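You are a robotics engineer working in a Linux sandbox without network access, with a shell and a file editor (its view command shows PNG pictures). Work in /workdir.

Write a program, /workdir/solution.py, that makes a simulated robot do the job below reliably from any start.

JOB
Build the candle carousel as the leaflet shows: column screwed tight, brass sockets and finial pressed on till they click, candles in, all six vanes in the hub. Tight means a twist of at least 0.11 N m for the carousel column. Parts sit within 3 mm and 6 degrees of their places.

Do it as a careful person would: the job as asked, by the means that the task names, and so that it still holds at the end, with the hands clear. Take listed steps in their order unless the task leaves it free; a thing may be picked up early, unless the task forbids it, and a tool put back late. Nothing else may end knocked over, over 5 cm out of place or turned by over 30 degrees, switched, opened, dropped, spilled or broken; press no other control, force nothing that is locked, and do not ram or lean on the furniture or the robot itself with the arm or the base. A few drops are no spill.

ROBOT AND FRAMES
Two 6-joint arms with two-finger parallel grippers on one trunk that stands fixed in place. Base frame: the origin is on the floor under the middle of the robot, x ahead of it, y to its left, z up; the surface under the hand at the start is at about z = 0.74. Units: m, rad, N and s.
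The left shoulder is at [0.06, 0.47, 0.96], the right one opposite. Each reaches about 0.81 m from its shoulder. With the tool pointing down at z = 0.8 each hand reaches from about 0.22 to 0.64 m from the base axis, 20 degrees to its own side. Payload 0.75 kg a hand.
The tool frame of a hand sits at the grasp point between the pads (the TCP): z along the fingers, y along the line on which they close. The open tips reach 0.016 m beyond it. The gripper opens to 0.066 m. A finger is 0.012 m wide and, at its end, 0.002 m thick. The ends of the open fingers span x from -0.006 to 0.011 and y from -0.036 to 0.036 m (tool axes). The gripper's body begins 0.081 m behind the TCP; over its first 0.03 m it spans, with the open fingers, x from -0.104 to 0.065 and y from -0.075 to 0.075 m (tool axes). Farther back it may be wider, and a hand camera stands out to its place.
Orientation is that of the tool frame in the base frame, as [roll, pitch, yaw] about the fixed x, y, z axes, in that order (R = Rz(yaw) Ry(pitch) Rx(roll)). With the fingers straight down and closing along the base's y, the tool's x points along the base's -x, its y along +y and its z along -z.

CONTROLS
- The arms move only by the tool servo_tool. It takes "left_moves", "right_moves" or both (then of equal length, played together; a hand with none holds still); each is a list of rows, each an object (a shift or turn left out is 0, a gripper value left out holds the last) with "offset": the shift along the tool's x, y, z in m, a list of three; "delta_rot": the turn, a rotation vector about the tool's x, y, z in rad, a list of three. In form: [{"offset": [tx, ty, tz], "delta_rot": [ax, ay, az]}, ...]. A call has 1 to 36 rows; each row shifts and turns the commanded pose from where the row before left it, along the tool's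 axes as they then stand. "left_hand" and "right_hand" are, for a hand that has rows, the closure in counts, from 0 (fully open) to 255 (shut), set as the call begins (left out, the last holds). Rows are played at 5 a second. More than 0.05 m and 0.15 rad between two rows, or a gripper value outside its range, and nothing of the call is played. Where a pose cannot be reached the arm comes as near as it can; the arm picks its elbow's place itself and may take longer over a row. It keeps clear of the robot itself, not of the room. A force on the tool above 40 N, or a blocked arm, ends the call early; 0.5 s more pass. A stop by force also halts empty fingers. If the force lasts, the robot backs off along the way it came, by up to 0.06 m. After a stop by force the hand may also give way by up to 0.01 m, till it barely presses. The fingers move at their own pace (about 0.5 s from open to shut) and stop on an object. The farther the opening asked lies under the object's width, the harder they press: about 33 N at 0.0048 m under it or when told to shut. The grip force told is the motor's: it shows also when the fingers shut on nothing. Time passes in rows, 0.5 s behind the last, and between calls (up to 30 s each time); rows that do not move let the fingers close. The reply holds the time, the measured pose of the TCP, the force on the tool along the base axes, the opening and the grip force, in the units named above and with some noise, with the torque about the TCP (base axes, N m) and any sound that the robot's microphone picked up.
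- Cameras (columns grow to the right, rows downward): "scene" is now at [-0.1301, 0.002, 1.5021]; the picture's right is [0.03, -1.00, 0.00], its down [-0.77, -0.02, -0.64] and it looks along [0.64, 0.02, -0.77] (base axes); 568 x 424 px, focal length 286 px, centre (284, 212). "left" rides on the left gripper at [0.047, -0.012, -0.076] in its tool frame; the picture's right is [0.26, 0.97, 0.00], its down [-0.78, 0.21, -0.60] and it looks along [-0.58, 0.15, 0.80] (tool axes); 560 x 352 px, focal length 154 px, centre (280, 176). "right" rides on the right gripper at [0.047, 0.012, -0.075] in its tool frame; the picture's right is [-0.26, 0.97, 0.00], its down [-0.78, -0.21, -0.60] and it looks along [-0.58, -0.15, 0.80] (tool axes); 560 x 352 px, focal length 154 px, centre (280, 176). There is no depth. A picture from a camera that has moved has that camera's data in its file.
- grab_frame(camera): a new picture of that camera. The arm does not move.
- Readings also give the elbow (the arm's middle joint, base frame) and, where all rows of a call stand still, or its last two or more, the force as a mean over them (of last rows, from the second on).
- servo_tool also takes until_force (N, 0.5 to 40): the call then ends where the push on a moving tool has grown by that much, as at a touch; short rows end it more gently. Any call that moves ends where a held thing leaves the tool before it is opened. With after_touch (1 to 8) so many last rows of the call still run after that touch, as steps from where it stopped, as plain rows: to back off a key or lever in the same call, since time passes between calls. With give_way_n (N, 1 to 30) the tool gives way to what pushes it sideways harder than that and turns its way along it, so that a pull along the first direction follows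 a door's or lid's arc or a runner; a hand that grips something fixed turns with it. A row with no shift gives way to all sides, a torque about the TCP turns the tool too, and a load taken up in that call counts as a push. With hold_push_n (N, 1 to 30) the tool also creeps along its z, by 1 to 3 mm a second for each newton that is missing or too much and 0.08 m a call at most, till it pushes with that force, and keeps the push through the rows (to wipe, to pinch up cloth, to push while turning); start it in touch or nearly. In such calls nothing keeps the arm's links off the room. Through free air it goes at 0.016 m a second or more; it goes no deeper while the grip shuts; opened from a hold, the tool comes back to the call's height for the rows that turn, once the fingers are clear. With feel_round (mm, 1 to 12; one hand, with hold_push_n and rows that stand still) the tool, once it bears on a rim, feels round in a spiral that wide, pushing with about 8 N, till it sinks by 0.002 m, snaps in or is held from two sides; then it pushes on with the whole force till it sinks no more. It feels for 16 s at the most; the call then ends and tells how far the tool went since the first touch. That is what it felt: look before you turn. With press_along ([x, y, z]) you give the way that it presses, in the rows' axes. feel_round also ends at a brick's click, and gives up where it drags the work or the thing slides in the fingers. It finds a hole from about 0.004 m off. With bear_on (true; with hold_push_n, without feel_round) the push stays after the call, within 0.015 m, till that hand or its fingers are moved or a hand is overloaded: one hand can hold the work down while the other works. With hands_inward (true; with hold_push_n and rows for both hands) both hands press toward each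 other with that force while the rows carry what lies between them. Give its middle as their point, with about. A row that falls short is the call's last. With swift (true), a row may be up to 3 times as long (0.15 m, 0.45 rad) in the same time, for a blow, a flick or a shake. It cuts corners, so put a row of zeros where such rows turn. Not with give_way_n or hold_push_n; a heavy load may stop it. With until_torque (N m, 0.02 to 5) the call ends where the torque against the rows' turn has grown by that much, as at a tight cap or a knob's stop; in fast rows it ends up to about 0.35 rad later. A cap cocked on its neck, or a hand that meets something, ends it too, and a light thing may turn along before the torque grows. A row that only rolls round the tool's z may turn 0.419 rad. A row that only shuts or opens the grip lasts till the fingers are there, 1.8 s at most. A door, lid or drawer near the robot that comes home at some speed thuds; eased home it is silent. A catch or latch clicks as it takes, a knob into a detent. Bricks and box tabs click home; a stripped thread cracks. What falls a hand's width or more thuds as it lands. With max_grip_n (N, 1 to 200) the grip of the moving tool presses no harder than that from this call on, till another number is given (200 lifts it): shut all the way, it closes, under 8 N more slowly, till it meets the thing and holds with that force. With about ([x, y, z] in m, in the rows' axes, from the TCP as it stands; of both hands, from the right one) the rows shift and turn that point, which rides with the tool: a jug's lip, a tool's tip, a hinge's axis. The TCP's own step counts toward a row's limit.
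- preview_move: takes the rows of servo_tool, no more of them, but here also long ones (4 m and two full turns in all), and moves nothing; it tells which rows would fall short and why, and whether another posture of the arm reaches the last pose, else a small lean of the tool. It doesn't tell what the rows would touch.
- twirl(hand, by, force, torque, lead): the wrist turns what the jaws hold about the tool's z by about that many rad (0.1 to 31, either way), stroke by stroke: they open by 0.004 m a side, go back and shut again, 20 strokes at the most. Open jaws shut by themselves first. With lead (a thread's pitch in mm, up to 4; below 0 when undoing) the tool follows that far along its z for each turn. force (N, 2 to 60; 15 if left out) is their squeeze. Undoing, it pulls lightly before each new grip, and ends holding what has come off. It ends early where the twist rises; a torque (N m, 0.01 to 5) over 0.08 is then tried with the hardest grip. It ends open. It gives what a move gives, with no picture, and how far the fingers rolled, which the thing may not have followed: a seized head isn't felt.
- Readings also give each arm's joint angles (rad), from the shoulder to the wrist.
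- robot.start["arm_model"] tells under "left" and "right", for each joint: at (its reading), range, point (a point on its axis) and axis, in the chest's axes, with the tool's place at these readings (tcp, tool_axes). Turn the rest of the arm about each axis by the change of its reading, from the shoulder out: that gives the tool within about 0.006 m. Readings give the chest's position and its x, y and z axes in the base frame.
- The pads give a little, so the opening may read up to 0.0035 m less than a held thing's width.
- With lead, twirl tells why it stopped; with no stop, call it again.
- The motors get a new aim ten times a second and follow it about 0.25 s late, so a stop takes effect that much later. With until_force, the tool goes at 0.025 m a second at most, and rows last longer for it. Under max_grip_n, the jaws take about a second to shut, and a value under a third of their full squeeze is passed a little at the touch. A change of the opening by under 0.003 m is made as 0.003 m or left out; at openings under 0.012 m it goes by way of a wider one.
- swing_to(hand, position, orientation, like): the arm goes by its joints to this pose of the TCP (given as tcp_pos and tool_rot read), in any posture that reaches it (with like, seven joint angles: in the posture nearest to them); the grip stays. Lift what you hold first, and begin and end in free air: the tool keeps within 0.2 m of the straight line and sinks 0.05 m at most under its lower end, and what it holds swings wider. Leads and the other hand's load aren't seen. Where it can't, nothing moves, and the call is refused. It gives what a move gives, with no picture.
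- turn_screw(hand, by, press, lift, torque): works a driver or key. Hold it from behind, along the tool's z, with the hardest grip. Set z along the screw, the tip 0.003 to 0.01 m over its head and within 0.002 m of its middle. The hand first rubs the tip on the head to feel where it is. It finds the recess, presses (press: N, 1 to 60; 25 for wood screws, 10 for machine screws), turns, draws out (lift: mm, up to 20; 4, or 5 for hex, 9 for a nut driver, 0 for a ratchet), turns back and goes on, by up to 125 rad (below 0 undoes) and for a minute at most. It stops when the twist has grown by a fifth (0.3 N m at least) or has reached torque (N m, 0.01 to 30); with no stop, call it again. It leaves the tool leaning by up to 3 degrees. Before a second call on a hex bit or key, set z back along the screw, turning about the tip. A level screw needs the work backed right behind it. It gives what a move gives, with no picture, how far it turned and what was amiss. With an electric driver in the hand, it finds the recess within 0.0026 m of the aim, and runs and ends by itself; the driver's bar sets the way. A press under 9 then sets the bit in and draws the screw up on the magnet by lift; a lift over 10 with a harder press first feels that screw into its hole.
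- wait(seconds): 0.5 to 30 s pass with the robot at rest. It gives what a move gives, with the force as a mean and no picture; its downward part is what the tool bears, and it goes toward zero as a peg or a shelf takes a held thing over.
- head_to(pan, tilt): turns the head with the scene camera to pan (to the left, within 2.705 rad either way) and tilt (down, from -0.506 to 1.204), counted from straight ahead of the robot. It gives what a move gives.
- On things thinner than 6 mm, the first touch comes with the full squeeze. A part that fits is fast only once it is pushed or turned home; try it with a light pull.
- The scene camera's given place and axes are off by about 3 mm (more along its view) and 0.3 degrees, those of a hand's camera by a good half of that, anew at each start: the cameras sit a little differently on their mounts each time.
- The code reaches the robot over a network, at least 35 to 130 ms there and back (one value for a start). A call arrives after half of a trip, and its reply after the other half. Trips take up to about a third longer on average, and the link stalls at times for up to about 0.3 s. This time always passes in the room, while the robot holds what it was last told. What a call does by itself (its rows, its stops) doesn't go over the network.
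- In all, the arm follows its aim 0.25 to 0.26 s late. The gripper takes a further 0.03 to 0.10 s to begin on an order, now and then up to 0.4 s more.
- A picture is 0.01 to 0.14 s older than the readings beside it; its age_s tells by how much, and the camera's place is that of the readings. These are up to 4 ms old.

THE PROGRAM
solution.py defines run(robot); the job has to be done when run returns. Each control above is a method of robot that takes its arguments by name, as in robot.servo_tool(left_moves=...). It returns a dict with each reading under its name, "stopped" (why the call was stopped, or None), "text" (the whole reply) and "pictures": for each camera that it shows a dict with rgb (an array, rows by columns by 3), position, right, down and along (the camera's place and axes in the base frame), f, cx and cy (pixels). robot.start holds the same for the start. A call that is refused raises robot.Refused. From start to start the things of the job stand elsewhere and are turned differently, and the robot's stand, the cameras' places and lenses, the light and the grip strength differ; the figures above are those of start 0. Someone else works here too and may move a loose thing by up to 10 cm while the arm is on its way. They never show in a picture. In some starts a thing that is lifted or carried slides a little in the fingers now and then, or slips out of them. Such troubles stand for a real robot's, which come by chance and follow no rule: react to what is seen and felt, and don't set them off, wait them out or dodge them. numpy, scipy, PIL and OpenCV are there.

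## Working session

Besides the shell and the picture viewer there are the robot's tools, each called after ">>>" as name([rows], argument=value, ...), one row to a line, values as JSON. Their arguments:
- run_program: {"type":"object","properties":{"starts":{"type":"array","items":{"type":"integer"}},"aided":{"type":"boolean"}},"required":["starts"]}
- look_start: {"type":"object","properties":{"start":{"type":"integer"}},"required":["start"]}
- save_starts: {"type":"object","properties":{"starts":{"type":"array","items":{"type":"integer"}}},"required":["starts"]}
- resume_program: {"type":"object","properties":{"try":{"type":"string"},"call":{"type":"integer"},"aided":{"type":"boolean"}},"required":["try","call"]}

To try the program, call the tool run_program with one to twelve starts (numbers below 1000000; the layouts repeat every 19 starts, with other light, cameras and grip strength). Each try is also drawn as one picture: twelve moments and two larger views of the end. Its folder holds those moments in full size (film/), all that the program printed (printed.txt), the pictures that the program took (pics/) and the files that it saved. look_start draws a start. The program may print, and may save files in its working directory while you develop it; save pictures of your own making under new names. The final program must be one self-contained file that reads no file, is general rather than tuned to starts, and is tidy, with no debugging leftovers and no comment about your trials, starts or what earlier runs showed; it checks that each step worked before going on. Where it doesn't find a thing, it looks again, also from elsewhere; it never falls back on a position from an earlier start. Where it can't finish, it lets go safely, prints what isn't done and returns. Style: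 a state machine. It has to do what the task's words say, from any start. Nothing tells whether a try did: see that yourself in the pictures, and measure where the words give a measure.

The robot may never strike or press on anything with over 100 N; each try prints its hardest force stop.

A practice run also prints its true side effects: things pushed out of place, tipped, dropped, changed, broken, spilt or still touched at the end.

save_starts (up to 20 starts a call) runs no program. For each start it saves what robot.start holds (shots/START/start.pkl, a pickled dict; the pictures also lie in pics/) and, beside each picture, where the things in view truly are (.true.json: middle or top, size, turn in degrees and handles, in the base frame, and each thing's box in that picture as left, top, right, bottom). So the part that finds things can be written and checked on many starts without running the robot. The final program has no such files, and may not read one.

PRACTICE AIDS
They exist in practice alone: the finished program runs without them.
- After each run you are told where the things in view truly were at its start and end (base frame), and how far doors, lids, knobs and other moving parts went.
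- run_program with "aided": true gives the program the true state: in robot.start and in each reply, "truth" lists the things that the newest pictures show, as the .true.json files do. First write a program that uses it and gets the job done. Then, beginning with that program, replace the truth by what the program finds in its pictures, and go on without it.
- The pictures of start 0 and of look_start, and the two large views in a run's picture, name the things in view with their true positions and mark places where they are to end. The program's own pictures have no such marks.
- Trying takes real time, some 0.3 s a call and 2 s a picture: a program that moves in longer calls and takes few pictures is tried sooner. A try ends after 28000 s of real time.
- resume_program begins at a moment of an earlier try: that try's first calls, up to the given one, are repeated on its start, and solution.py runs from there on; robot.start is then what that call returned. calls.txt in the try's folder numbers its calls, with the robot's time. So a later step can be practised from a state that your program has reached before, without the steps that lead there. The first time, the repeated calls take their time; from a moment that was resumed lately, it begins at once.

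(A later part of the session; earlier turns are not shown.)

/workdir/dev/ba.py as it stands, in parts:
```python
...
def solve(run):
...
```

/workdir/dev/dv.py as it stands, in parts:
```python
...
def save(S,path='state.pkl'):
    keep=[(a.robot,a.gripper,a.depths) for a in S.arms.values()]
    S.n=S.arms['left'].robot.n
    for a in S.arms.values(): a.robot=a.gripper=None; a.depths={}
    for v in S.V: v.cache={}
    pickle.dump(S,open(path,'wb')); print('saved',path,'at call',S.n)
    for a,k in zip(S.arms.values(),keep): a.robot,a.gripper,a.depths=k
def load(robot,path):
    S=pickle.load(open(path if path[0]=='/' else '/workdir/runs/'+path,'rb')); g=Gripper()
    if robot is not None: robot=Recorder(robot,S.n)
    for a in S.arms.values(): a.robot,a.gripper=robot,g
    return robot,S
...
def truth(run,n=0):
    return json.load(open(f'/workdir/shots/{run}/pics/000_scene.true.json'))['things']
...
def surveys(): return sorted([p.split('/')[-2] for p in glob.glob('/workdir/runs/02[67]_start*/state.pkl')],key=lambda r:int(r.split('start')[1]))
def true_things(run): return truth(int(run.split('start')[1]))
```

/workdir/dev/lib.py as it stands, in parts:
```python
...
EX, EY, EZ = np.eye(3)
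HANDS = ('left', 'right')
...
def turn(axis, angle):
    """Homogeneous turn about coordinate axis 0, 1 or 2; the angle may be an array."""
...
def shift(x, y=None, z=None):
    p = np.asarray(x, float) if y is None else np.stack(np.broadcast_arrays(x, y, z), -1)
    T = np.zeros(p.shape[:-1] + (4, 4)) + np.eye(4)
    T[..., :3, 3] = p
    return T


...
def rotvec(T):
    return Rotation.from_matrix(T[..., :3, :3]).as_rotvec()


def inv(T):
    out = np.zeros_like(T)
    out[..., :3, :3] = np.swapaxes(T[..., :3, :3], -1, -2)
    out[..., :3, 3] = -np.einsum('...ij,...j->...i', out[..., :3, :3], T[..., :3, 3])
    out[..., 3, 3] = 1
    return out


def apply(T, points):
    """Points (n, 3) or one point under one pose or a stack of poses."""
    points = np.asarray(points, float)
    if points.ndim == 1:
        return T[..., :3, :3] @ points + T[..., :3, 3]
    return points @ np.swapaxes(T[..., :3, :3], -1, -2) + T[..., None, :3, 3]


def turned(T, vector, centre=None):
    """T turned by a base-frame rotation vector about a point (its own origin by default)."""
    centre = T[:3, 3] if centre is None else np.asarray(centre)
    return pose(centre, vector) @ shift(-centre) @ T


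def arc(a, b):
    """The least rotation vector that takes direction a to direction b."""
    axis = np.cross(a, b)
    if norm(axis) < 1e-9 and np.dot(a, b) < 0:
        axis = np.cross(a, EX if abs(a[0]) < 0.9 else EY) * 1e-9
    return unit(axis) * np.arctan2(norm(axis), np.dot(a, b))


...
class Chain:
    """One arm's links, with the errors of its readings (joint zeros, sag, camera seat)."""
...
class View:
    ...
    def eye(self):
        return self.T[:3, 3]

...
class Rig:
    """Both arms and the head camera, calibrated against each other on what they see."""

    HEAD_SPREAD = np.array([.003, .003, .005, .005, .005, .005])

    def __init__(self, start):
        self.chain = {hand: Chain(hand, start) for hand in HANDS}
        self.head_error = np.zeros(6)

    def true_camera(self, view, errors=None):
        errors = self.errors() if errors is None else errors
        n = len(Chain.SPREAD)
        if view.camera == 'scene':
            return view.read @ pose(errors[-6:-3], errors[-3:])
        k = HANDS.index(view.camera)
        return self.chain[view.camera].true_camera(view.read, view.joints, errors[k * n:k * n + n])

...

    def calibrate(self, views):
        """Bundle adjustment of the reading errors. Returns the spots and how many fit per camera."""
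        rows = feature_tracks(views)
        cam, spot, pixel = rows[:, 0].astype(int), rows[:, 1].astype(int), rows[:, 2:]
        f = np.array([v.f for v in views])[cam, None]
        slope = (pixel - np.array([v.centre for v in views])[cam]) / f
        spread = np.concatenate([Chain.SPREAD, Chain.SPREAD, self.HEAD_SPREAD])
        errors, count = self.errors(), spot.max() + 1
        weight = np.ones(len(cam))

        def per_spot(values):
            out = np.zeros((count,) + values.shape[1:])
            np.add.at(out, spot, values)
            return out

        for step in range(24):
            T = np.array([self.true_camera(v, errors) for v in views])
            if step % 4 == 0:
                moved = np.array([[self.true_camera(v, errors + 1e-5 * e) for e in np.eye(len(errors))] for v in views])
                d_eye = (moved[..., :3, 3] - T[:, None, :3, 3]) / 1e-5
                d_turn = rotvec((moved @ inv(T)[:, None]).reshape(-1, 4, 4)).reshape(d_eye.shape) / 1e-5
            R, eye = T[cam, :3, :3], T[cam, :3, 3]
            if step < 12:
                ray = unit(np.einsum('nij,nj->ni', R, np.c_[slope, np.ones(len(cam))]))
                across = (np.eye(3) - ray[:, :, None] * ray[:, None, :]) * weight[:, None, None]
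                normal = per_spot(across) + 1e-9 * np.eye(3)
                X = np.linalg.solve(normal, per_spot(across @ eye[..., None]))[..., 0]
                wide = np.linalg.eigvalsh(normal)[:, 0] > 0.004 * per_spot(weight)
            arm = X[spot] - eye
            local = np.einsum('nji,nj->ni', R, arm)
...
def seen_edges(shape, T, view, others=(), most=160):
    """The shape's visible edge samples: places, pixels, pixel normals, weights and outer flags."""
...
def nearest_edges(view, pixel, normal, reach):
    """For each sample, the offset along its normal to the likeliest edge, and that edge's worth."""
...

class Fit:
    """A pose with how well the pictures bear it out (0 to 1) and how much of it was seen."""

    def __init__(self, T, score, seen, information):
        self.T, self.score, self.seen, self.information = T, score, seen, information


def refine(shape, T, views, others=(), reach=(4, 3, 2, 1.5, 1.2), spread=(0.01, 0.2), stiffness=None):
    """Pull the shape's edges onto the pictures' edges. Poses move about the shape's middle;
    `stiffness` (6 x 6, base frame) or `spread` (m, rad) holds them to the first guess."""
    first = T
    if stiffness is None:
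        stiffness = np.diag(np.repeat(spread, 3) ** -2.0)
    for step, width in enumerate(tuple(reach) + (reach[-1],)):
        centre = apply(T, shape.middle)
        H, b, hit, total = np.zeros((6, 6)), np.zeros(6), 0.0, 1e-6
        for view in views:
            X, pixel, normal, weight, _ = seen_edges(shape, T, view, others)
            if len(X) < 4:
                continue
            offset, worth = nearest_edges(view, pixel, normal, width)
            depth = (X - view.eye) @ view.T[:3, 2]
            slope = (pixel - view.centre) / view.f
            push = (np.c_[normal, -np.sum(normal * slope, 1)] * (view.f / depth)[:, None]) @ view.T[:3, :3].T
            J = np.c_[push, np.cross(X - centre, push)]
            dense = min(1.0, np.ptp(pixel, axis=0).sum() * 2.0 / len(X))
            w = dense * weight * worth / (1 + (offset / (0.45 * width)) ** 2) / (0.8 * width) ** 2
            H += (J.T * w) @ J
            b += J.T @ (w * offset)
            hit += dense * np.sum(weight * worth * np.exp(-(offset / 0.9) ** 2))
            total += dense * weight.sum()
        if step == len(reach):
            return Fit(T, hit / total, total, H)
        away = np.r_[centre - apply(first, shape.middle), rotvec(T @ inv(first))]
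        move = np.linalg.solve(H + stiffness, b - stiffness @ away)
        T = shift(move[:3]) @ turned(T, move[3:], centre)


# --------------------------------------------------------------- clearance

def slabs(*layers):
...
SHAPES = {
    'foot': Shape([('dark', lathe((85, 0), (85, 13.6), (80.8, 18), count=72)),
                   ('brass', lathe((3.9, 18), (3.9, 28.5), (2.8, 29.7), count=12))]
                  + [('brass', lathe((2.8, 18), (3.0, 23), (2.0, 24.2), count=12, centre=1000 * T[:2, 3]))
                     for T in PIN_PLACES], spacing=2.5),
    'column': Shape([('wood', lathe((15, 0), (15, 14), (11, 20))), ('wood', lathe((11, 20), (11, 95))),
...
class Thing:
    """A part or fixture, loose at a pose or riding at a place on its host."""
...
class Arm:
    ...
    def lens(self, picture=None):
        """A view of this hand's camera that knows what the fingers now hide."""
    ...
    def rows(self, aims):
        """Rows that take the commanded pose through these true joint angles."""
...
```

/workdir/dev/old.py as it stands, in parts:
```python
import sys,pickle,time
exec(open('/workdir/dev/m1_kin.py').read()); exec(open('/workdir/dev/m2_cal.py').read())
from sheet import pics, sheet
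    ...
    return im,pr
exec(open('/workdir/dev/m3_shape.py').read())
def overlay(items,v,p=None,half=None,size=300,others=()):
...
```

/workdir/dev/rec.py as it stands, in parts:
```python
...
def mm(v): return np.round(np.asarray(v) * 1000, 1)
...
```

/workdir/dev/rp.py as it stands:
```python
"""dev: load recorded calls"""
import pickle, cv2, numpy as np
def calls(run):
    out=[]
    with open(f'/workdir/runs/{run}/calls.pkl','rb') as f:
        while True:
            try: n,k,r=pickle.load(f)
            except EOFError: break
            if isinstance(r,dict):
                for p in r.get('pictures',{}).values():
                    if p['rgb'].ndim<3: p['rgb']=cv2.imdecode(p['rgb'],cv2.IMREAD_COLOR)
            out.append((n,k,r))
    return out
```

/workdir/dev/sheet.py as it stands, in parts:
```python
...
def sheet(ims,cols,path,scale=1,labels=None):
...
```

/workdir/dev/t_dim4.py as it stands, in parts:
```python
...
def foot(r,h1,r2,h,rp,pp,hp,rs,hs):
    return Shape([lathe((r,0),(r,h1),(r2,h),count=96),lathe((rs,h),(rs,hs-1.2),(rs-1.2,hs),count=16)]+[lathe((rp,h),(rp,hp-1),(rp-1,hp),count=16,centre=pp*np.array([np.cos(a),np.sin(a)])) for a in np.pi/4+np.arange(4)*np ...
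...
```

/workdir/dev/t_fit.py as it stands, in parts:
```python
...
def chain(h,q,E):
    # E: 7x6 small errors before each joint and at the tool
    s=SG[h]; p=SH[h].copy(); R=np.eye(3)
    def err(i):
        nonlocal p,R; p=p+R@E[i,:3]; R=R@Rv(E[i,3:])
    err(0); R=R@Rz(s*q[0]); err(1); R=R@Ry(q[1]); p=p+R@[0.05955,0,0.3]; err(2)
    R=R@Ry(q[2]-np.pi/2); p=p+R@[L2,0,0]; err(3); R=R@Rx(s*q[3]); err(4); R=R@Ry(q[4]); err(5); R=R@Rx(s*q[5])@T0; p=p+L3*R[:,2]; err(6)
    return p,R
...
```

```bash
cd /workdir/dev; cat sheet.py; cat > t_cal4.py <<'EOF'
from dv import *
run=sys.argv[1]
_,S=load(None,run+'/state.pkl'); V=S.V; rows=np.load(f'/tmp/rows_{run}.npy'); ims=[]
for i in range(1,29,3):
    im=V[i].rgb.copy()
    for r in rows[rows[:,0]==i]: cv2.circle(im,(int(r[2]),int(r[3])),2,(255,0,255),-1)
    ims.append(im)
sheet(ims[:9],3,'/workdir/v/a.png')
EOF
python3 t_cal4.py 026_start3; python3 t_mat.py 2>&1 | head -13; cp /dev/null /tmp/x; python3 t_cal4.py 026_start3
```

```text
import sys,pickle,cv2,numpy as np
def pics(run,tag=None):
    log=pickle.load(open(f'/workdir/runs/{run}/log.pkl','rb'))
    out=[]
    last=None
    for t,r,c in log:
        if 'left_tcp_pos' in r: last=r
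        if t.startswith('pic') and (tag is None or t[4:]==tag):
            for k,p in r['pictures'].items():
                p=dict(p); p['r']={k:v for k,v in (last or {}).items() if k!='pictures'}; p['cmd']=c; p['cam']=k; p['tag']=t[4:]; out.append(p)
    return out
def sheet(ims,cols,path,scale=1,labels=None):
    ims=[cv2.resize(np.ascontiguousarray(i),None,fx=scale,fy=scale,interpolation=cv2.INTER_CUBIC) for i in ims]
    H=max(i.shape[0] for i in ims);W=max(i.shape[1] for i in ims)
    rows=(len(ims)+cols-1)//cols; S=np.zeros((rows*H,cols*W,3),np.uint8)
    for k,i in enumerate(ims):
        y,x=k//cols*H,k%cols*W; S[y:y+i.shape[0],x:x+i.shape[1]]=i
        cv2.putText(S,str(k if labels is None else labels[k]),(x+3,y+16),0,0.55,(0,255,255),2)
    cv2.imwrite(path,S[...,::-1])
027_start0 [502.  125.6 752. ] ypr[-0.4 -0.   0.1] 0.57 racks [ 0.2 -0.2  0.5] 0.59 foot err [ 4.  -5.   1.8] 0.71
026_start1 [450.  -24.7 748.5] ypr[-0.4  0.1  0.4] 0.52 racks [0.3 0.  0.4] 0.55 foot err [ 2.1 -4.9 -1.8] 0.62
027_start2 [453.6  43.5 754.1] ypr[-0.2 -0.2  0.2] 0.47 racks [0.2 0.1 0.4] 0.54 foot err [ 5.5 -0.9  4.2] 0.59
026_start3 [503.4  19.4 757.4] ypr[ 0.8  2.4 -0.2] 0.36 racks [-1.  -0.3 -2. ] 0.43 foot err [8.5 2.6 0.1] 0.44
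026_start4 [545.1 176.7 751.9] ypr[-0.4 -0.2  0.1] 0.48 racks [ 0.3 -0.2  0.9] 0.56 foot err [-2.7 -3.6  2.1] 0.62
027_start5 [491.8  30.  748.2] ypr[ 0.1  0.3 -0.3] 0.55 racks [ 0.6 -0.2  0.4] 0.57 foot err [-6.  -0.1 -2.4] 0.66
026_start7 [504.6  32.6 752.7] ypr[ 0.4 -0.4 -0.2] 0.53 racks [ 0.4 -0.1  0.6] 0.59 foot err [6.9 3.  2.6] 0.67
027_start8 [500.1 141.5 751. ] ypr[-0.6 -0.1  0.2] 0.45 racks [ 0.1 -0.3  0.1] 0.48 foot err [-3.7 -1.5  0.5] 0.57
026_start9 [451.2 -73.1 750.8] ypr[-0.4 -0.2  0. ] 0.61 racks [ 0.1 -0.2  0.3] 0.61 foot err [ 3.3 -3.7  0.8] 0.71
027_start10 [439.   77.7 750.3] ypr[2.1 0.1 0. ] 0.49 racks [ 0.1 -0.2  0.2] 0.54 foot err [ 1.1  0.5 -0.2] 0.62
027_start12 [492.7  30.3 750.6] ypr[ 0.3  0.1 -0. ] 0.5 racks [ 0.2 -0.   0.4] 0.55 foot err [-5.   0.3  0.1] 0.59
027_start13 [500.2 140.5 748.5] ypr[-0.3  0.2  0.1] 0.49 racks [-0.2  0.2  0.3] 0.55 foot err [-2.4  2.2 -2. ] 0.63
026_start18 [444.8  82.2 751.7] ypr[ 0.5  0.2 -0. ] 0.54 racks [-0.3 -0.7 -0. ] 0.58 foot err [-3.3  1.9  1.1] 0.62
```

View /workdir/v/a.png

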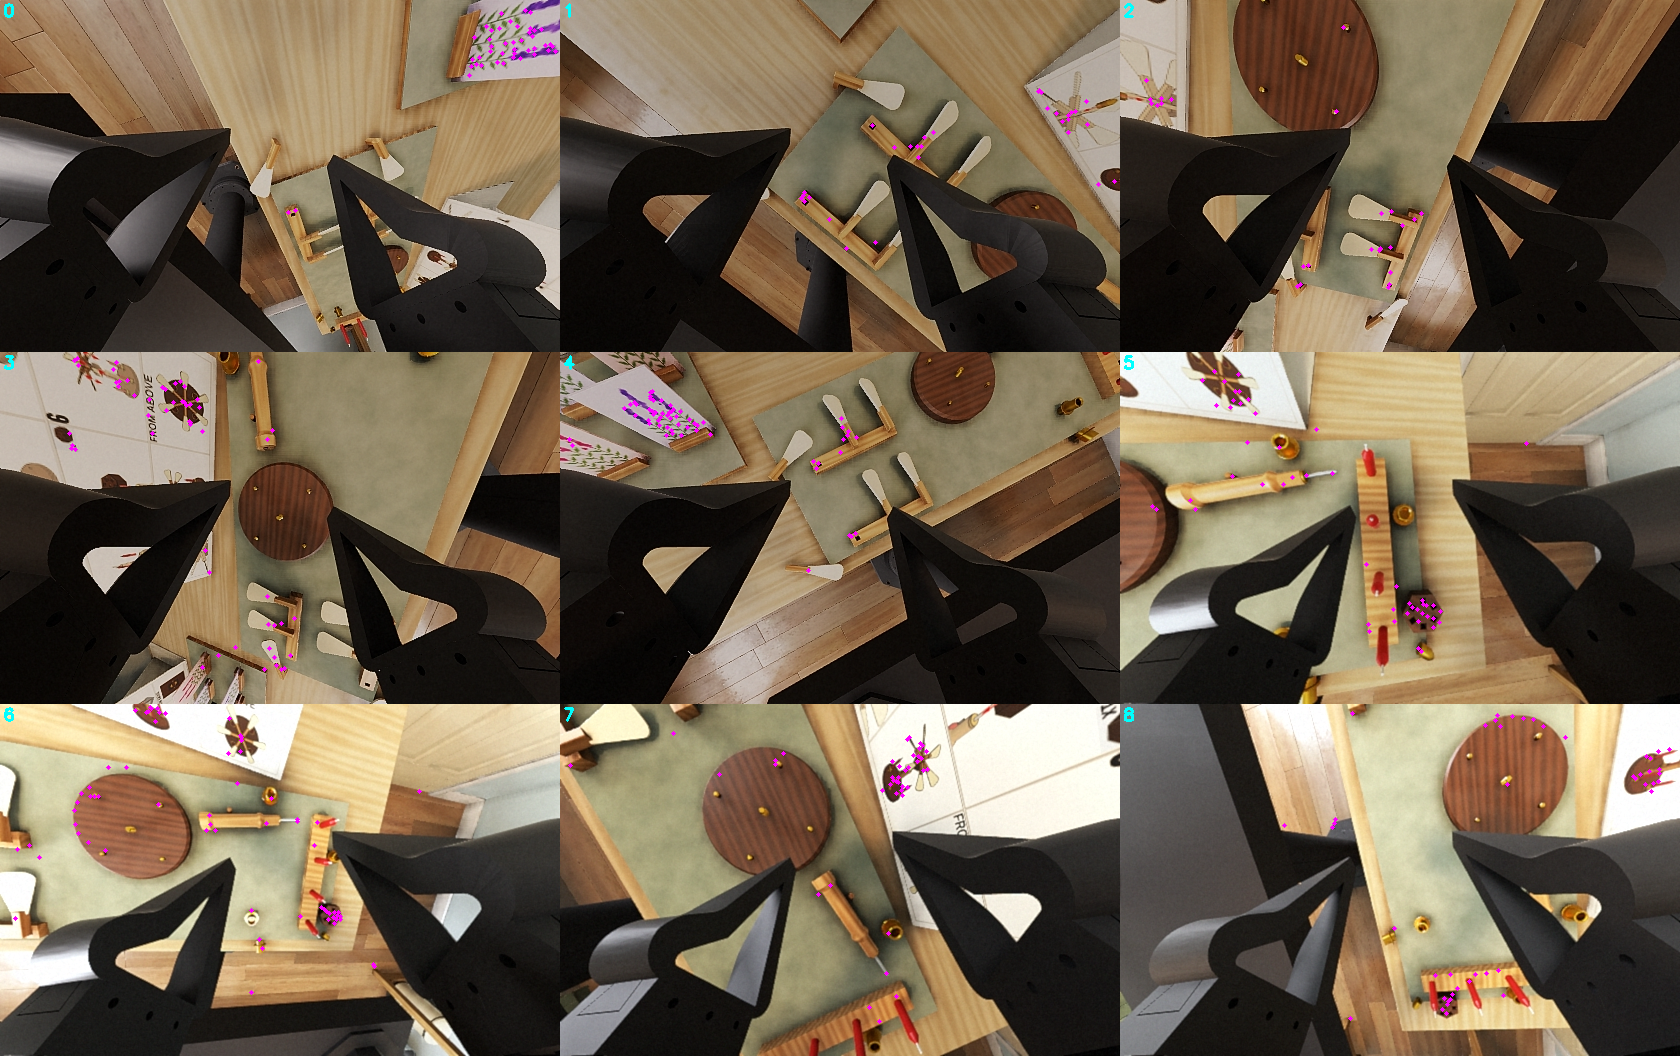

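```bash
cd /workdir/dev; cat > /tmp/a.py <<'EOF'
from dv import *
import collections
C=collections.defaultdict(collections.Counter)
for n in range(19):
    for t in truth(n): C[t['name']][(t['tilt'],int(round(t['centre'][2]*1000)))]+=1
for k,c in C.items(): print(k,sorted(c.items()))
_,S=load(None,'026_start3/state.pkl'); a=S.arms['left']
for o in (0,.02,.04,.066):
    a.opening=o; print(o,np.isinf(a.lens().near).mean())
EOF
PYTHONPATH=. python3 /tmp/a.py
```

```text
Traceback (most recent call last):
  File "/tmp/a.py", line 1, in <module>
    from dv import *
  File "/workdir/dev/dv.py", line 3, in <module>
    from lib import *
  File "/workdir/dev/lib.py", line 5, in <module>
    import cv2
ModuleNotFoundError: No module named 'cv2'
```

```bash
cd /workdir/dev; echo $PYTHONPATH; cp /tmp/a.py t_a.py; python3 t_a.py
```

```text
carousel foot [((0, 766), 19)]
chime candle [((0, 790), 76)]
fan hub [((0, 750), 2), ((0, 761), 14), ((14, 755), 1), ((16, 757), 1), ((21, 759), 1)]
fan vane [((3, 764), 73), ((6, 750), 1), ((6, 756), 1), ((7, 750), 1), ((8, 749), 1), ((12, 749), 1), ((13, 748), 1), ((17, 753), 13), ((29, 751), 3), ((30, 751), 2), ((31, 746), 6), ((31, 751), 1), ((33, 751), 1), ((34, 746), 3), ((37, 747), 1), ((71, 757), 1), ((85, 751), 4)]
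carousel column [((88, 764), 1), ((89, 767), 1), ((91, 753), 1), ((91, 754), 3), ((91, 764), 9), ((91, 765), 1), ((93, 762), 1), ((94, 761), 1), ((98, 755), 1)]
candle socket [((0, 753), 10), ((0, 763), 36), ((9, 754), 2), ((60, 754), 1), ((61, 754), 1), ((63, 755), 2), ((68, 755), 1), ((109, 753), 3), ((110, 753), 1)]
0 0.6559253246753247
0.02 0.6224025974025974
0.04 0.613189935064935
0.066 0.6266842532467533
```

```bash
cd /workdir/dev; cp m[0-9]_*.py old/; python3 - <<'EOF'
import re
s=open('m2_cal.py').read()
s=s.replace('''    HEAD_SPREAD = np.array([.003, .003, .005, .005, .005, .005])
''','''    SPREAD = np.concatenate([Chain.SPREAD, Chain.SPREAD, [.003, .003, .005, .005, .005, .005]])
''')
s=s.replace('''        self.head_error = np.zeros(6)

    def true_camera''','''        self.head_error = np.zeros(6)
        self.information = np.diag(self.SPREAD ** -2)

    def true_camera''')
s=s.replace('''    def calibrate(self, views):''','''    def adopt(self, errors, views):
        n = len(Chain.SPREAD)
        self.chain['left'].error, self.chain['right'].error, self.head_error = np.split(errors, [n, 2 * n])
        for view in views:
            view.T = self.true_camera(view)

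    def rates(self, views):
        """How each view's eye shifts and turns with each of the errors."""
        errors = self.errors()
        T = np.array([self.true_camera(view) for view in views])
        moved = np.array([[self.true_camera(view, errors + 1e-5 * e) for e in np.eye(len(errors))] for view in views])
        shifts = moved[..., :3, 3] - T[:, None, :3, 3]
        return shifts / 1e-5, rotvec((moved @ inv(T)[:, None]).reshape(-1, 4, 4)).reshape(shifts.shape) / 1e-5

    def calibrate(self, views):''')
s=s.replace('''        spread = np.concatenate([Chain.SPREAD, Chain.SPREAD, self.HEAD_SPREAD])
        errors, count = self.errors(), spot.max() + 1
''','''        spread, errors, count = self.SPREAD, self.errors(), spot.max() + 1
''')
a=s.index("            T = np.array([self.true_camera(v, errors) for v in views])"); b=s.index("            R, eye = T[cam")
s=s[:a]+'''            T = np.array([view.T for view in views])
            if step % 4 == 0:
                d_eye, d_turn = self.rates(views)
'''+s[b:]
a=s.index("        n = len(Chain.SPREAD)\n        self.chain['left'].error, self.chain['right'].error, self.head_error = errors[:n]")
s=s[:a]+'''            self.adopt(errors, views)
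        self.information = H
'''
s=s.replace('"""Bundle adjustment of the reading errors. Returns the spots and how many fit per camera."""','"""Bundle adjustment of the reading errors on spots that several views share."""')
open('m2_cal.py','w').write(s)

s=open('m3_shape.py').read()
a=s.index("class Fit:")
s=s[:a]+'''class Fit:
    """A pose with how well the pictures bear it out (0 to 1) and how much of it was seen."""

    def __init__(self, T, score, seen, information):
        self.T, self.score, self.seen, self.information = T, score, seen, information


def edge_terms(parts, centre, view, others, width):
    """Normal equations for shifting and turning (shape, pose) parts about a centre onto a view's
    edges, and how much of their outline matches out of how much."""
    H, b, match = np.zeros((6, 6)), np.zeros(6), np.zeros(2)
    for k, (shape, T) in enumerate(parts):
        X, pixel, normal, weight, _ = seen_edges(shape, T, view, list(others) + parts[:k] + parts[k + 1:])
        if len(X) < 4:
            continue
        offset, worth = nearest_edges(view, pixel, normal, width)
        depth = (X - view.eye) @ view.T[:3, 2]
        slope = (pixel - view.centre) / view.f
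        push = (np.c_[normal, -np.sum(normal * slope, 1)] * (view.f / depth)[:, None]) @ view.T[:3, :3].T
        J = np.c_[push, np.cross(X - centre, push)]
        weight = weight * min(1.0, np.ptp(pixel, axis=0).sum() * 2.0 / len(X))
        w = weight * worth / (1 + (offset / (0.45 * width)) ** 2) / (0.8 * width) ** 2
        H += (J.T * w) @ J
        b += J.T @ (w * offset)
        match += np.sum(weight * worth * np.exp(-(offset / 0.9) ** 2)), weight.sum()
    return H, b, match


def refine(shape, T, views, others=(), riders=(), reach=(4, 3, 2, 1.5, 1.2), spread=(0.01, 0.2)):
    """Pull a shape, with its riders (shape, place), onto the pictures' edges. It moves about its
    middle; `spread` (m and rad, one figure each or one for each base axis) holds it to the first guess."""
    first, stiffness = T, np.diag(np.repeat(spread, 6 // len(spread)) ** -2.0)
    for step, width in enumerate(tuple(reach) + (reach[-1],)):
        centre, parts = apply(T, shape.middle), [(shape, T)] + [(rider, T @ place) for rider, place in riders]
        H, b, (hit, total) = map(sum, zip(*(edge_terms(parts, centre, view, others, width) for view in views)))
        if step == len(reach):
            return Fit(T, hit / (total + 1e-6), total, H)
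        away = np.r_[centre - apply(first, shape.middle), rotvec(T @ inv(first))]
        move = np.linalg.solve(H + stiffness, b - stiffness @ away)
        T = shift(move[:3]) @ turned(T, move[3:], centre)


def polish(rig, views, bodies):
    """Calibrate further on the edges of level bodies: things that lie at a known height."""
    first, prior = rig.errors(), 0.15 * rig.information + np.diag(rig.SPREAD ** -2)
    stiffness = np.diag(np.array([0.05, 0.05, 0.0003, 0.0003, 0.0003, 0.2]) ** -2)
    heights = [body[0].T[2, 3] for body in bodies]
    for width in (10, 8, 6, 5, 4, 3, 2.5, 2, 1.5, 1.5, 1.2, 1.2):
        shifts, turns = rig.rates(views)
        H, b, terms = prior.copy(), prior @ (first - rig.errors()), []
        for body, height in zip(bodies, heights):
            T = body[0].T
            own, mixed = stiffness.copy(), np.zeros((6, len(first)))
            pull = stiffness @ np.r_[0, 0, height - T[2, 3], arc(T[:3, 2], EZ)]
            for view, d_eye, d_turn in zip(views, shifts, turns):
                Hv, bv, _ = edge_terms([(thing.shape, thing.T) for thing in body], T[:3, 3], view, (), width)
                D = -np.c_[d_eye + np.cross(d_turn, T[:3, 3] - view.eye), d_turn].T
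                own, mixed, pull = own + Hv, mixed + Hv @ D, pull + bv
                H, b = H + D.T @ Hv @ D, b + D.T @ bv
            terms.append(np.linalg.solve(own, np.c_[pull, mixed]))
            H, b = H - mixed.T @ terms[-1][:, 1:], b - mixed.T @ terms[-1][:, 0]
        change = np.linalg.solve(H, b)
        rig.adopt(rig.errors() + change, views)
        for body, term in zip(bodies, terms):
            move = term[:, 0] - term[:, 1:] @ change
            body[0].place = shift(move[:3]) @ turned(body[0].T, move[3:])
'''
open('m3_shape.py','w').write(s)
EOF
cat mk.sh; sh mk.sh; cat > t_cal5.py <<'EOF'
from dv import *
import lib
for run in surveys()[int(sys.argv[1])::2]:
    _,S=load(None,run+'/state.pkl'); V=S.V; rig=S.rig; rows=np.load(f'/tmp/rows_{run}.npy'); lib.feature_tracks=lambda v:rows
    rig.adopt(np.zeros(36),V); rig.calibrate(V); e0=rig.errors()
    f=refine(SHAPES['mat'],S.mat,V[1:],reach=(12,9,7,5,4,3,2),spread=(.02,.05))
    tr=true_things(run); ft=[t for t in tr if 'foot' in t['name']][0]; F=refine(SHAPES['foot'],shift(*ft['centre'][:2],.751)@turn(2,np.radians(ft['yaw'])),V[1:],reach=(8,6,4,3,2,1.5))
    lev=lambda T: shift(T[0,3],T[1,3],.7507)@turn(2,np.arctan2(T[1,0],T[0,0]))
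    mat=Thing('mat',lev(f.T)); foot=Thing('foot',lev(F.T)); t0=time.time()
    polish(rig,V,[[mat,Thing('racks',np.eye(4),mat)],[foot]]); dt=time.time()-t0
    G=refine(SHAPES['foot'],foot.T,V[1:],reach=(1.2,)); g=refine(SHAPES['racks'],mat.T,V[1:],reach=(1.2,)); m=refine(SHAPES['mat'],mat.T,V[1:],reach=(1.2,))
    per=[mm(refine(SHAPES['foot'],foot.T,[v for v in V if v.camera==h],reach=(2,1.5,1.2)).T[:3,3]-foot.T[:3,3]) for h in HANDS]
    print(run,f'{dt:.1f}s foot err',mm(F.T[:3,3]-[*ft['centre'][:2],.751]),'->',mm(foot.T[:3,3]-[*ft['centre'][:2],.751]),'scores',np.round([f.score,m.score,g.score,F.score,G.score],2),*per)
    print('    ',mm(rig.errors()[:15]),'\n    ',mm(rig.errors()[15:30]))
    S.mat=mat.T; S.foot=foot.T
    for a in S.arms.values(): a.robot=type('R',(),{'n':S.n})
    sys.stdout,o=open('/dev/null','w'),sys.stdout; save(S,f'/tmp/S_{run}.pkl'); sys.stdout=o
EOF
(python3 t_cal5.py 0 > /tmp/o0 2>&1 & python3 t_cal5.py 1 > /tmp/o1 2>&1; wait); cat /tmp/o0 /tmp/o1
```

```text
#!/bin/bash
# builds lib.py from the parts
cd /workdir/dev; cat m[0-9]_*.py > lib.py
027_start0 4.2s foot err [ 4.  -5.   1.9] -> [ 4.3 -4.8  0.1] scores [0.56 0.58 0.61 0.71 0.73] [-0.  -0.1  0.1] [0.  0.1 0. ]
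     [-12.8   3.2  -6.2  58.3 -24.8 -39.8   0.2  -2.5  -0.3   1.7   0.4   0.5  -1.2  -1.4  -0.2] 
     [  1.4   2.8  -0.7 -29.6  -0.7   4.9  -0.    0.6   1.8  -0.6  -1.7  -1.4  -0.9   1.6   0.8]
027_start2 4.3s foot err [ 5.6 -0.9  4.2] -> [ 6.7 -1.6  0.1] scores [0.46 0.48 0.55 0.59 0.6 ] [-0.1 -0.1  0.2] [ 0.1  0.3 -0.1]
     [ -8.6   5.5 -15.5  29.3  -7.6  52.1  -0.1  -1.    0.5  -1.8  -0.6  -1.   -4.2  -1.4   1.7] 
     [ 11.8   5.7  -5.9 -41.8 -26.8  24.4  -1.6   0.4  -0.1  -2.6  -2.7  -1.5  -0.3  -2.6  -0.1]
026_start4 4.4s foot err [-2.8 -3.7  2.2] -> [-2.4 -3.5  0.1] scores [0.47 0.49 0.56 0.62 0.64] [-0.  -0.1  0.1] [ 0.2  0.5 -0.2]
     [  4.5  -2.8   4.7   5.3  -1.5 -24.5   0.6  -2.   -1.5  -1.5   3.1   2.2  -2.3   6.9  -1. ] 
     [ -5.2   4.5  -3.5  -9.6  43.8 -32.4  -0.9  -0.5  -0.2   0.6   0.   -0.4  -2.    5.3  -4.1]
026_start7 4.1s foot err [7.  3.1 3. ] -> [7.1 4.4 0.3] scores [0.52 0.54 0.61 0.69 0.7 ] [ 0.2 -0.4 -0.1] [-0.1  0.3 -0.1]
     [-37.3   2.8  -3.7  71.   -4.7   7.1  -1.1  -1.5  -1.1   1.2  -0.6  -0.2   1.1  -1.5   0.6] 
     [  0.9   5.8 -15.2  16.6 -24.4 -25.3  -0.4  -1.4   1.8  -0.3  -3.9  -3.1  -0.8  -3.    1. ]
026_start9 4.6s foot err [ 3.3 -3.7  0.8] -> [ 3.3 -4.2  0. ] scores [0.6  0.61 0.62 0.71 0.72] [-0.1 -0.1  0.1] [0.1 0.1 0.1]
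     [ 11.7   3.7  -9.3  -8.9 -27.8 -52.1  -2.2  -2.   -2.6  -1.7  -0.8   0.6  -2.7  -3.2   2.9] 
     [ -5.3  -1.    3.  -11.7  -1.7  40.4   1.7  -0.1  -2.1   1.8  -0.9  -0.4   1.    1.3  -1.4]
027_start12 4.8s foot err [-5.   0.3  0.1] -> [-3.9  0.1 -0.2] scores [0.5  0.51 0.56 0.59 0.6 ] [-0.  -0.   0.2] [0.1 0.2 0.1]
     [-12.8   0.3   0.8  27.9  29.7  -2.3   1.1   0.1  -1.5  -0.6  -0.1  -0.5   0.3  -1.2  -0.3] 
     [ 10.7  -0.3   3.2 -24.7   4.  -15.7  -1.3   0.4   1.8  -1.2  -1.2  -0.8   2.5  -2.    2.1]
026_start18 4.2s foot err [-3.3  2.   1.1] -> [-3.6  2.8 -0.1] scores [0.54 0.56 0.58 0.62 0.63] [-0.  -0.   0.1] [ 0.  -0.1  0.2]
     [  1.2   3.2  -5.2 -23.2  39.3  11.4   0.9  -1.1   2.2  -6.1  -1.7  -1.6   0.7  -4.5   1. ] 
     [ 24.9   0.6  -0.1 -47.7 -12.3  19.4  -1.9   0.    0.3  -0.3   0.9   1.    1.2  -2.3   0.9]
026_start1 4.2s foot err [ 2.1 -4.9 -1.8] -> [ 0.8 -7.8 -0.2] scores [0.52 0.52 0.56 0.62 0.63] [-0.  -0.1 -0.2] [ 0.1 -0.1  0.3]
     [ -1.6  -0.3  -7.8  50.3 -22.9 -11.6   0.8  -2.5  -1.    0.5   0.2  -0.1   0.9  -6.    4.6] 
     [ 12.7   5.1   3.1 -82.7  13.1 -40.6  -1.4  -1.4  -4.4  -1.    1.8   1.3  -1.    1.4  -2.7]
026_start3 4.5s foot err [10.1  3.   0.6] -> [9.8 2.4 0.2] scores [0.33 0.53 0.57 0.61 0.64] [ 0.1 -0.4 -0.1] [ 0.   0.5 -0.2]
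     [  5.3  -1.4   2.2 -23.3 -45.   50.   -1.3  -1.9   1.6   0.   -0.3  -0.4  -1.9   2.7  -2.2] 
     [-16.5  -2.5   0.8  52.9 -49.9  62.6  -1.3   1.1   0.2  -1.3  -0.    0.7  -0.1  -2.5  -1.2]
027_start5 5.0s foot err [-6.2 -0.1 -2.4] -> [-6.6  2.1 -0.2] scores [0.54 0.56 0.57 0.67 0.69] [ 0.1 -0.1  0. ] [-0.1  0.1  0.2]
     [  4.7   1.    6.2 -27.5  28.7 -22.9  -1.6  -1.   -2.4  -2.5  -0.2   0.6   0.4  -3.7  -1.1] 
     [  7.9  -3.    6.2 -11.   16.1  16.1   0.1   1.    0.4  -2.1  -1.4  -0.9  -0.9   1.3  -0.9]
027_start8 4.7s foot err [-3.8 -1.6  0.5] -> [-3.8 -2.3 -0.2] scores [0.45 0.46 0.49 0.57 0.58] [-0.1 -0.1  0.1] [0.2 0.2 0. ]
     [ -0.6  -1.    2.8  15.6   9.  -38.1  -1.   -1.1  -0.1   0.3  -3.7  -2.1  -2.2   0.2  -0.5] 
     [ 14.9   2.6   4.6 -58.7  14.9 -26.3  -1.2  -1.5   2.7  -0.9   4.2   2.9  -1.3  -3.2  -1.1]
027_start10 4.2s foot err [ 1.1  0.5 -0.2] -> [ 1.2  1.2 -0.2] scores [0.49 0.5  0.57 0.62 0.62] [ 0.2 -0.3 -0.1] [0.  0.  0.3]
     [-25.8   1.2  -1.1  61.7   1.6 -15.3  -1.2  -1.7  -1.7  -1.8   1.7   1.6   3.2  -4.9   1.4] 
     [ 13.    7.3  -9.6 -31.8  -5.2   2.2   1.1   0.3   1.6  -3.6   3.    2.2  -2.5   0.5   0.5]
027_start13 4.6s foot err [-2.5  2.3 -2. ] -> [-2.9  1.6 -0.1] scores [0.48 0.5  0.55 0.63 0.65] [ 0.2 -0.3 -0.1] [-0.1  0.2  0.1]
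     [-18.5  -0.3   3.1  40.8  13.6  43.8   0.8  -2.6   0.7  -1.6   2.4   1.1   3.6  -4.3  -1.4] 
     [-21.3 -10.5  16.9  63.2  -2.2 -43.7  -0.3   1.3  -0.8   0.4  -1.5  -1.7   1.8   0.5  -0.3]
```

```bash
cd /workdir/dev; cat > t_cal6.py <<'EOF'
from dv import *
import lib
for n,new in ((0,'027_start0'),(1,'026_start1'),(4,'026_start4')):
    rig0,arms,V0,X,_=pickle.load(open(f'/workdir/runs/010_start{n}/state.pkl','rb'))
    _,S=load(None,f'/tmp/S_{new}.pkl'); rig=S.rig; ft=[t for t in truth(n) if 'foot' in t['name']][0]; true=np.array([*ft['centre'][:2],.751])
    F=refine(SHAPES['foot'],S.foot,V0[1:],reach=(8,6,4,3,2,1.5)); print(n,'old cal',mm(F.T[:3,3]-true),F.score,'\n',mm(rig0.errors()[:15]),'\n',mm(rig.errors()[:15]),'\n',mm(rig0.errors()[15:]),'\n',mm(rig.errors()[15:]))
    rig.adopt(rig.errors(),V0); F=refine(SHAPES['foot'],S.foot,V0[1:],reach=(8,6,4,3,2,1.5)); print(n,'new cal, old views',mm(F.T[:3,3]-true),F.score)
    V=S.V+V0; mat=Thing('mat',S.mat); foot=Thing('foot',S.foot); polish(rig,V,[[mat,Thing('racks',np.eye(4),mat)],[foot]]); print('  both',mm(foot.T[:3,3]-true),refine(SHAPES['foot'],foot.T,V0[1:],reach=(1.2,)).score)
EOF
python3 t_cal6.py; grep -i -m3 "foot" ../runs/027_start0/*.txt | head; ls ../runs/027_start0
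```

```text
calls.pkl
calls.txt
film
film.png
pics
printed.txt
solution.py
state.pklTraceback (most recent call last):
  File "/workdir/dev/t_cal6.py", line 4, in <module>
    rig0,arms,V0,X,_=pickle.load(open(f'/workdir/runs/010_start{n}/state.pkl','rb'))
    ^^^^^^^^^^^^^^^^
TypeError: cannot unpack non-iterable State object
```

```bash
cd /workdir/dev; sed -i "s|rig0,arms,V0,X,_=pickle.load(open(f'/workdir/runs/010_start{n}/state.pkl','rb'))|S0=pickle.load(open(f'/workdir/runs/010_start{n}/state.pkl','rb')); rig0,V0=S0.rig,S0.V|" t_cal6.py; python3 t_cal6.py
```

```text
0 old cal [ 3.8 -4.   1.8] 0.7520695755691866 
 [-12.7  -0.8  -2.9  56.5 -23.9 -39.5   1.1  -1.8  -1.    0.7  -0.3  -0.2  -0.8   2.8  -3.3] 
 [-12.8   3.2  -6.2  58.3 -24.8 -39.8   0.2  -2.5  -0.3   1.7   0.4   0.5  -1.2  -1.4  -0.2] 
 [  3.2   2.3  -1.7 -29.9   1.3   5.2   0.    1.3   1.2  -1.   -1.7  -1.3  -0.7   0.4  -2.    1.7   0.9   0.4  -1.5   2.4  10.7] 
 [  1.4   2.8  -0.7 -29.6  -0.7   4.9  -0.    0.6   1.8  -0.6  -1.7  -1.4  -0.9   1.6   0.8   1.5   0.7   2.3  -2.1   3.2  11. ]
0 new cal, old views [ 4.  -5.1 -0.1] 0.712739092614736
  both [ 4.2 -4.6  0.3] 0.7475878427420641
1 old cal [ 1.1 -5.5 -2.3] 0.6380273056397928 
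 [ -5.3   2.9  -3.3  49.9 -24.2 -13.5   1.6  -1.9  -1.4   0.8  -0.9  -0.9   0.4   1.6  -1.1] 
 [ -1.6  -0.3  -7.8  50.3 -22.9 -11.6   0.8  -2.5  -1.    0.5   0.2  -0.1   0.9  -6.    4.6] 
 [ 14.8   3.6   5.5 -82.    8.1 -40.2  -0.6  -1.7  -1.8   2.1  -0.2  -0.4  -1.8  -1.7   2.9   2.8   1.8  -8.1  -0.4   1.7   8. ] 
 [ 12.7   5.1   3.1 -82.7  13.1 -40.6  -1.4  -1.4  -4.4  -1.    1.8   1.3  -1.    1.4  -2.7   1.9   0.7  -7.8  -0.4   5.1   6.7]
1 new cal, old views [ 0.5 -8.   0.7] 0.6198447180068404
  both [ 0.8 -7.5 -0.1] 0.6495388885023308
4 old cal [-2.3 -3.9  0.5] 0.6668875825417034 
 [  4.2  -4.    5.7   7.2  -1.5 -23.9  -0.   -1.7  -1.   -2.3   2.4   2.   -0.4   0.7  -1.3] 
 [  4.5  -2.8   4.7   5.3  -1.5 -24.5   0.6  -2.   -1.5  -1.5   3.1   2.2  -2.3   6.9  -1. ] 
 [ -5.   -0.3   5.4  -9.3  38.1 -31.6   0.3   0.    0.7  -0.1   0.3  -0.1  -0.9   2.4  -1.9   1.8   1.7  -0.8  -2.6   6.4   4.4] 
 [ -5.2   4.5  -3.5  -9.6  43.8 -32.4  -0.9  -0.5  -0.2   0.6   0.   -0.4  -2.    5.3  -4.1   1.5   1.7  -1.2  -2.8   6.4   4.5]
4 new cal, old views [-2.1 -3.3  0.1] 0.6555312686921565
  both [-2.2 -3.8  0.3] 0.6722814453823769
```

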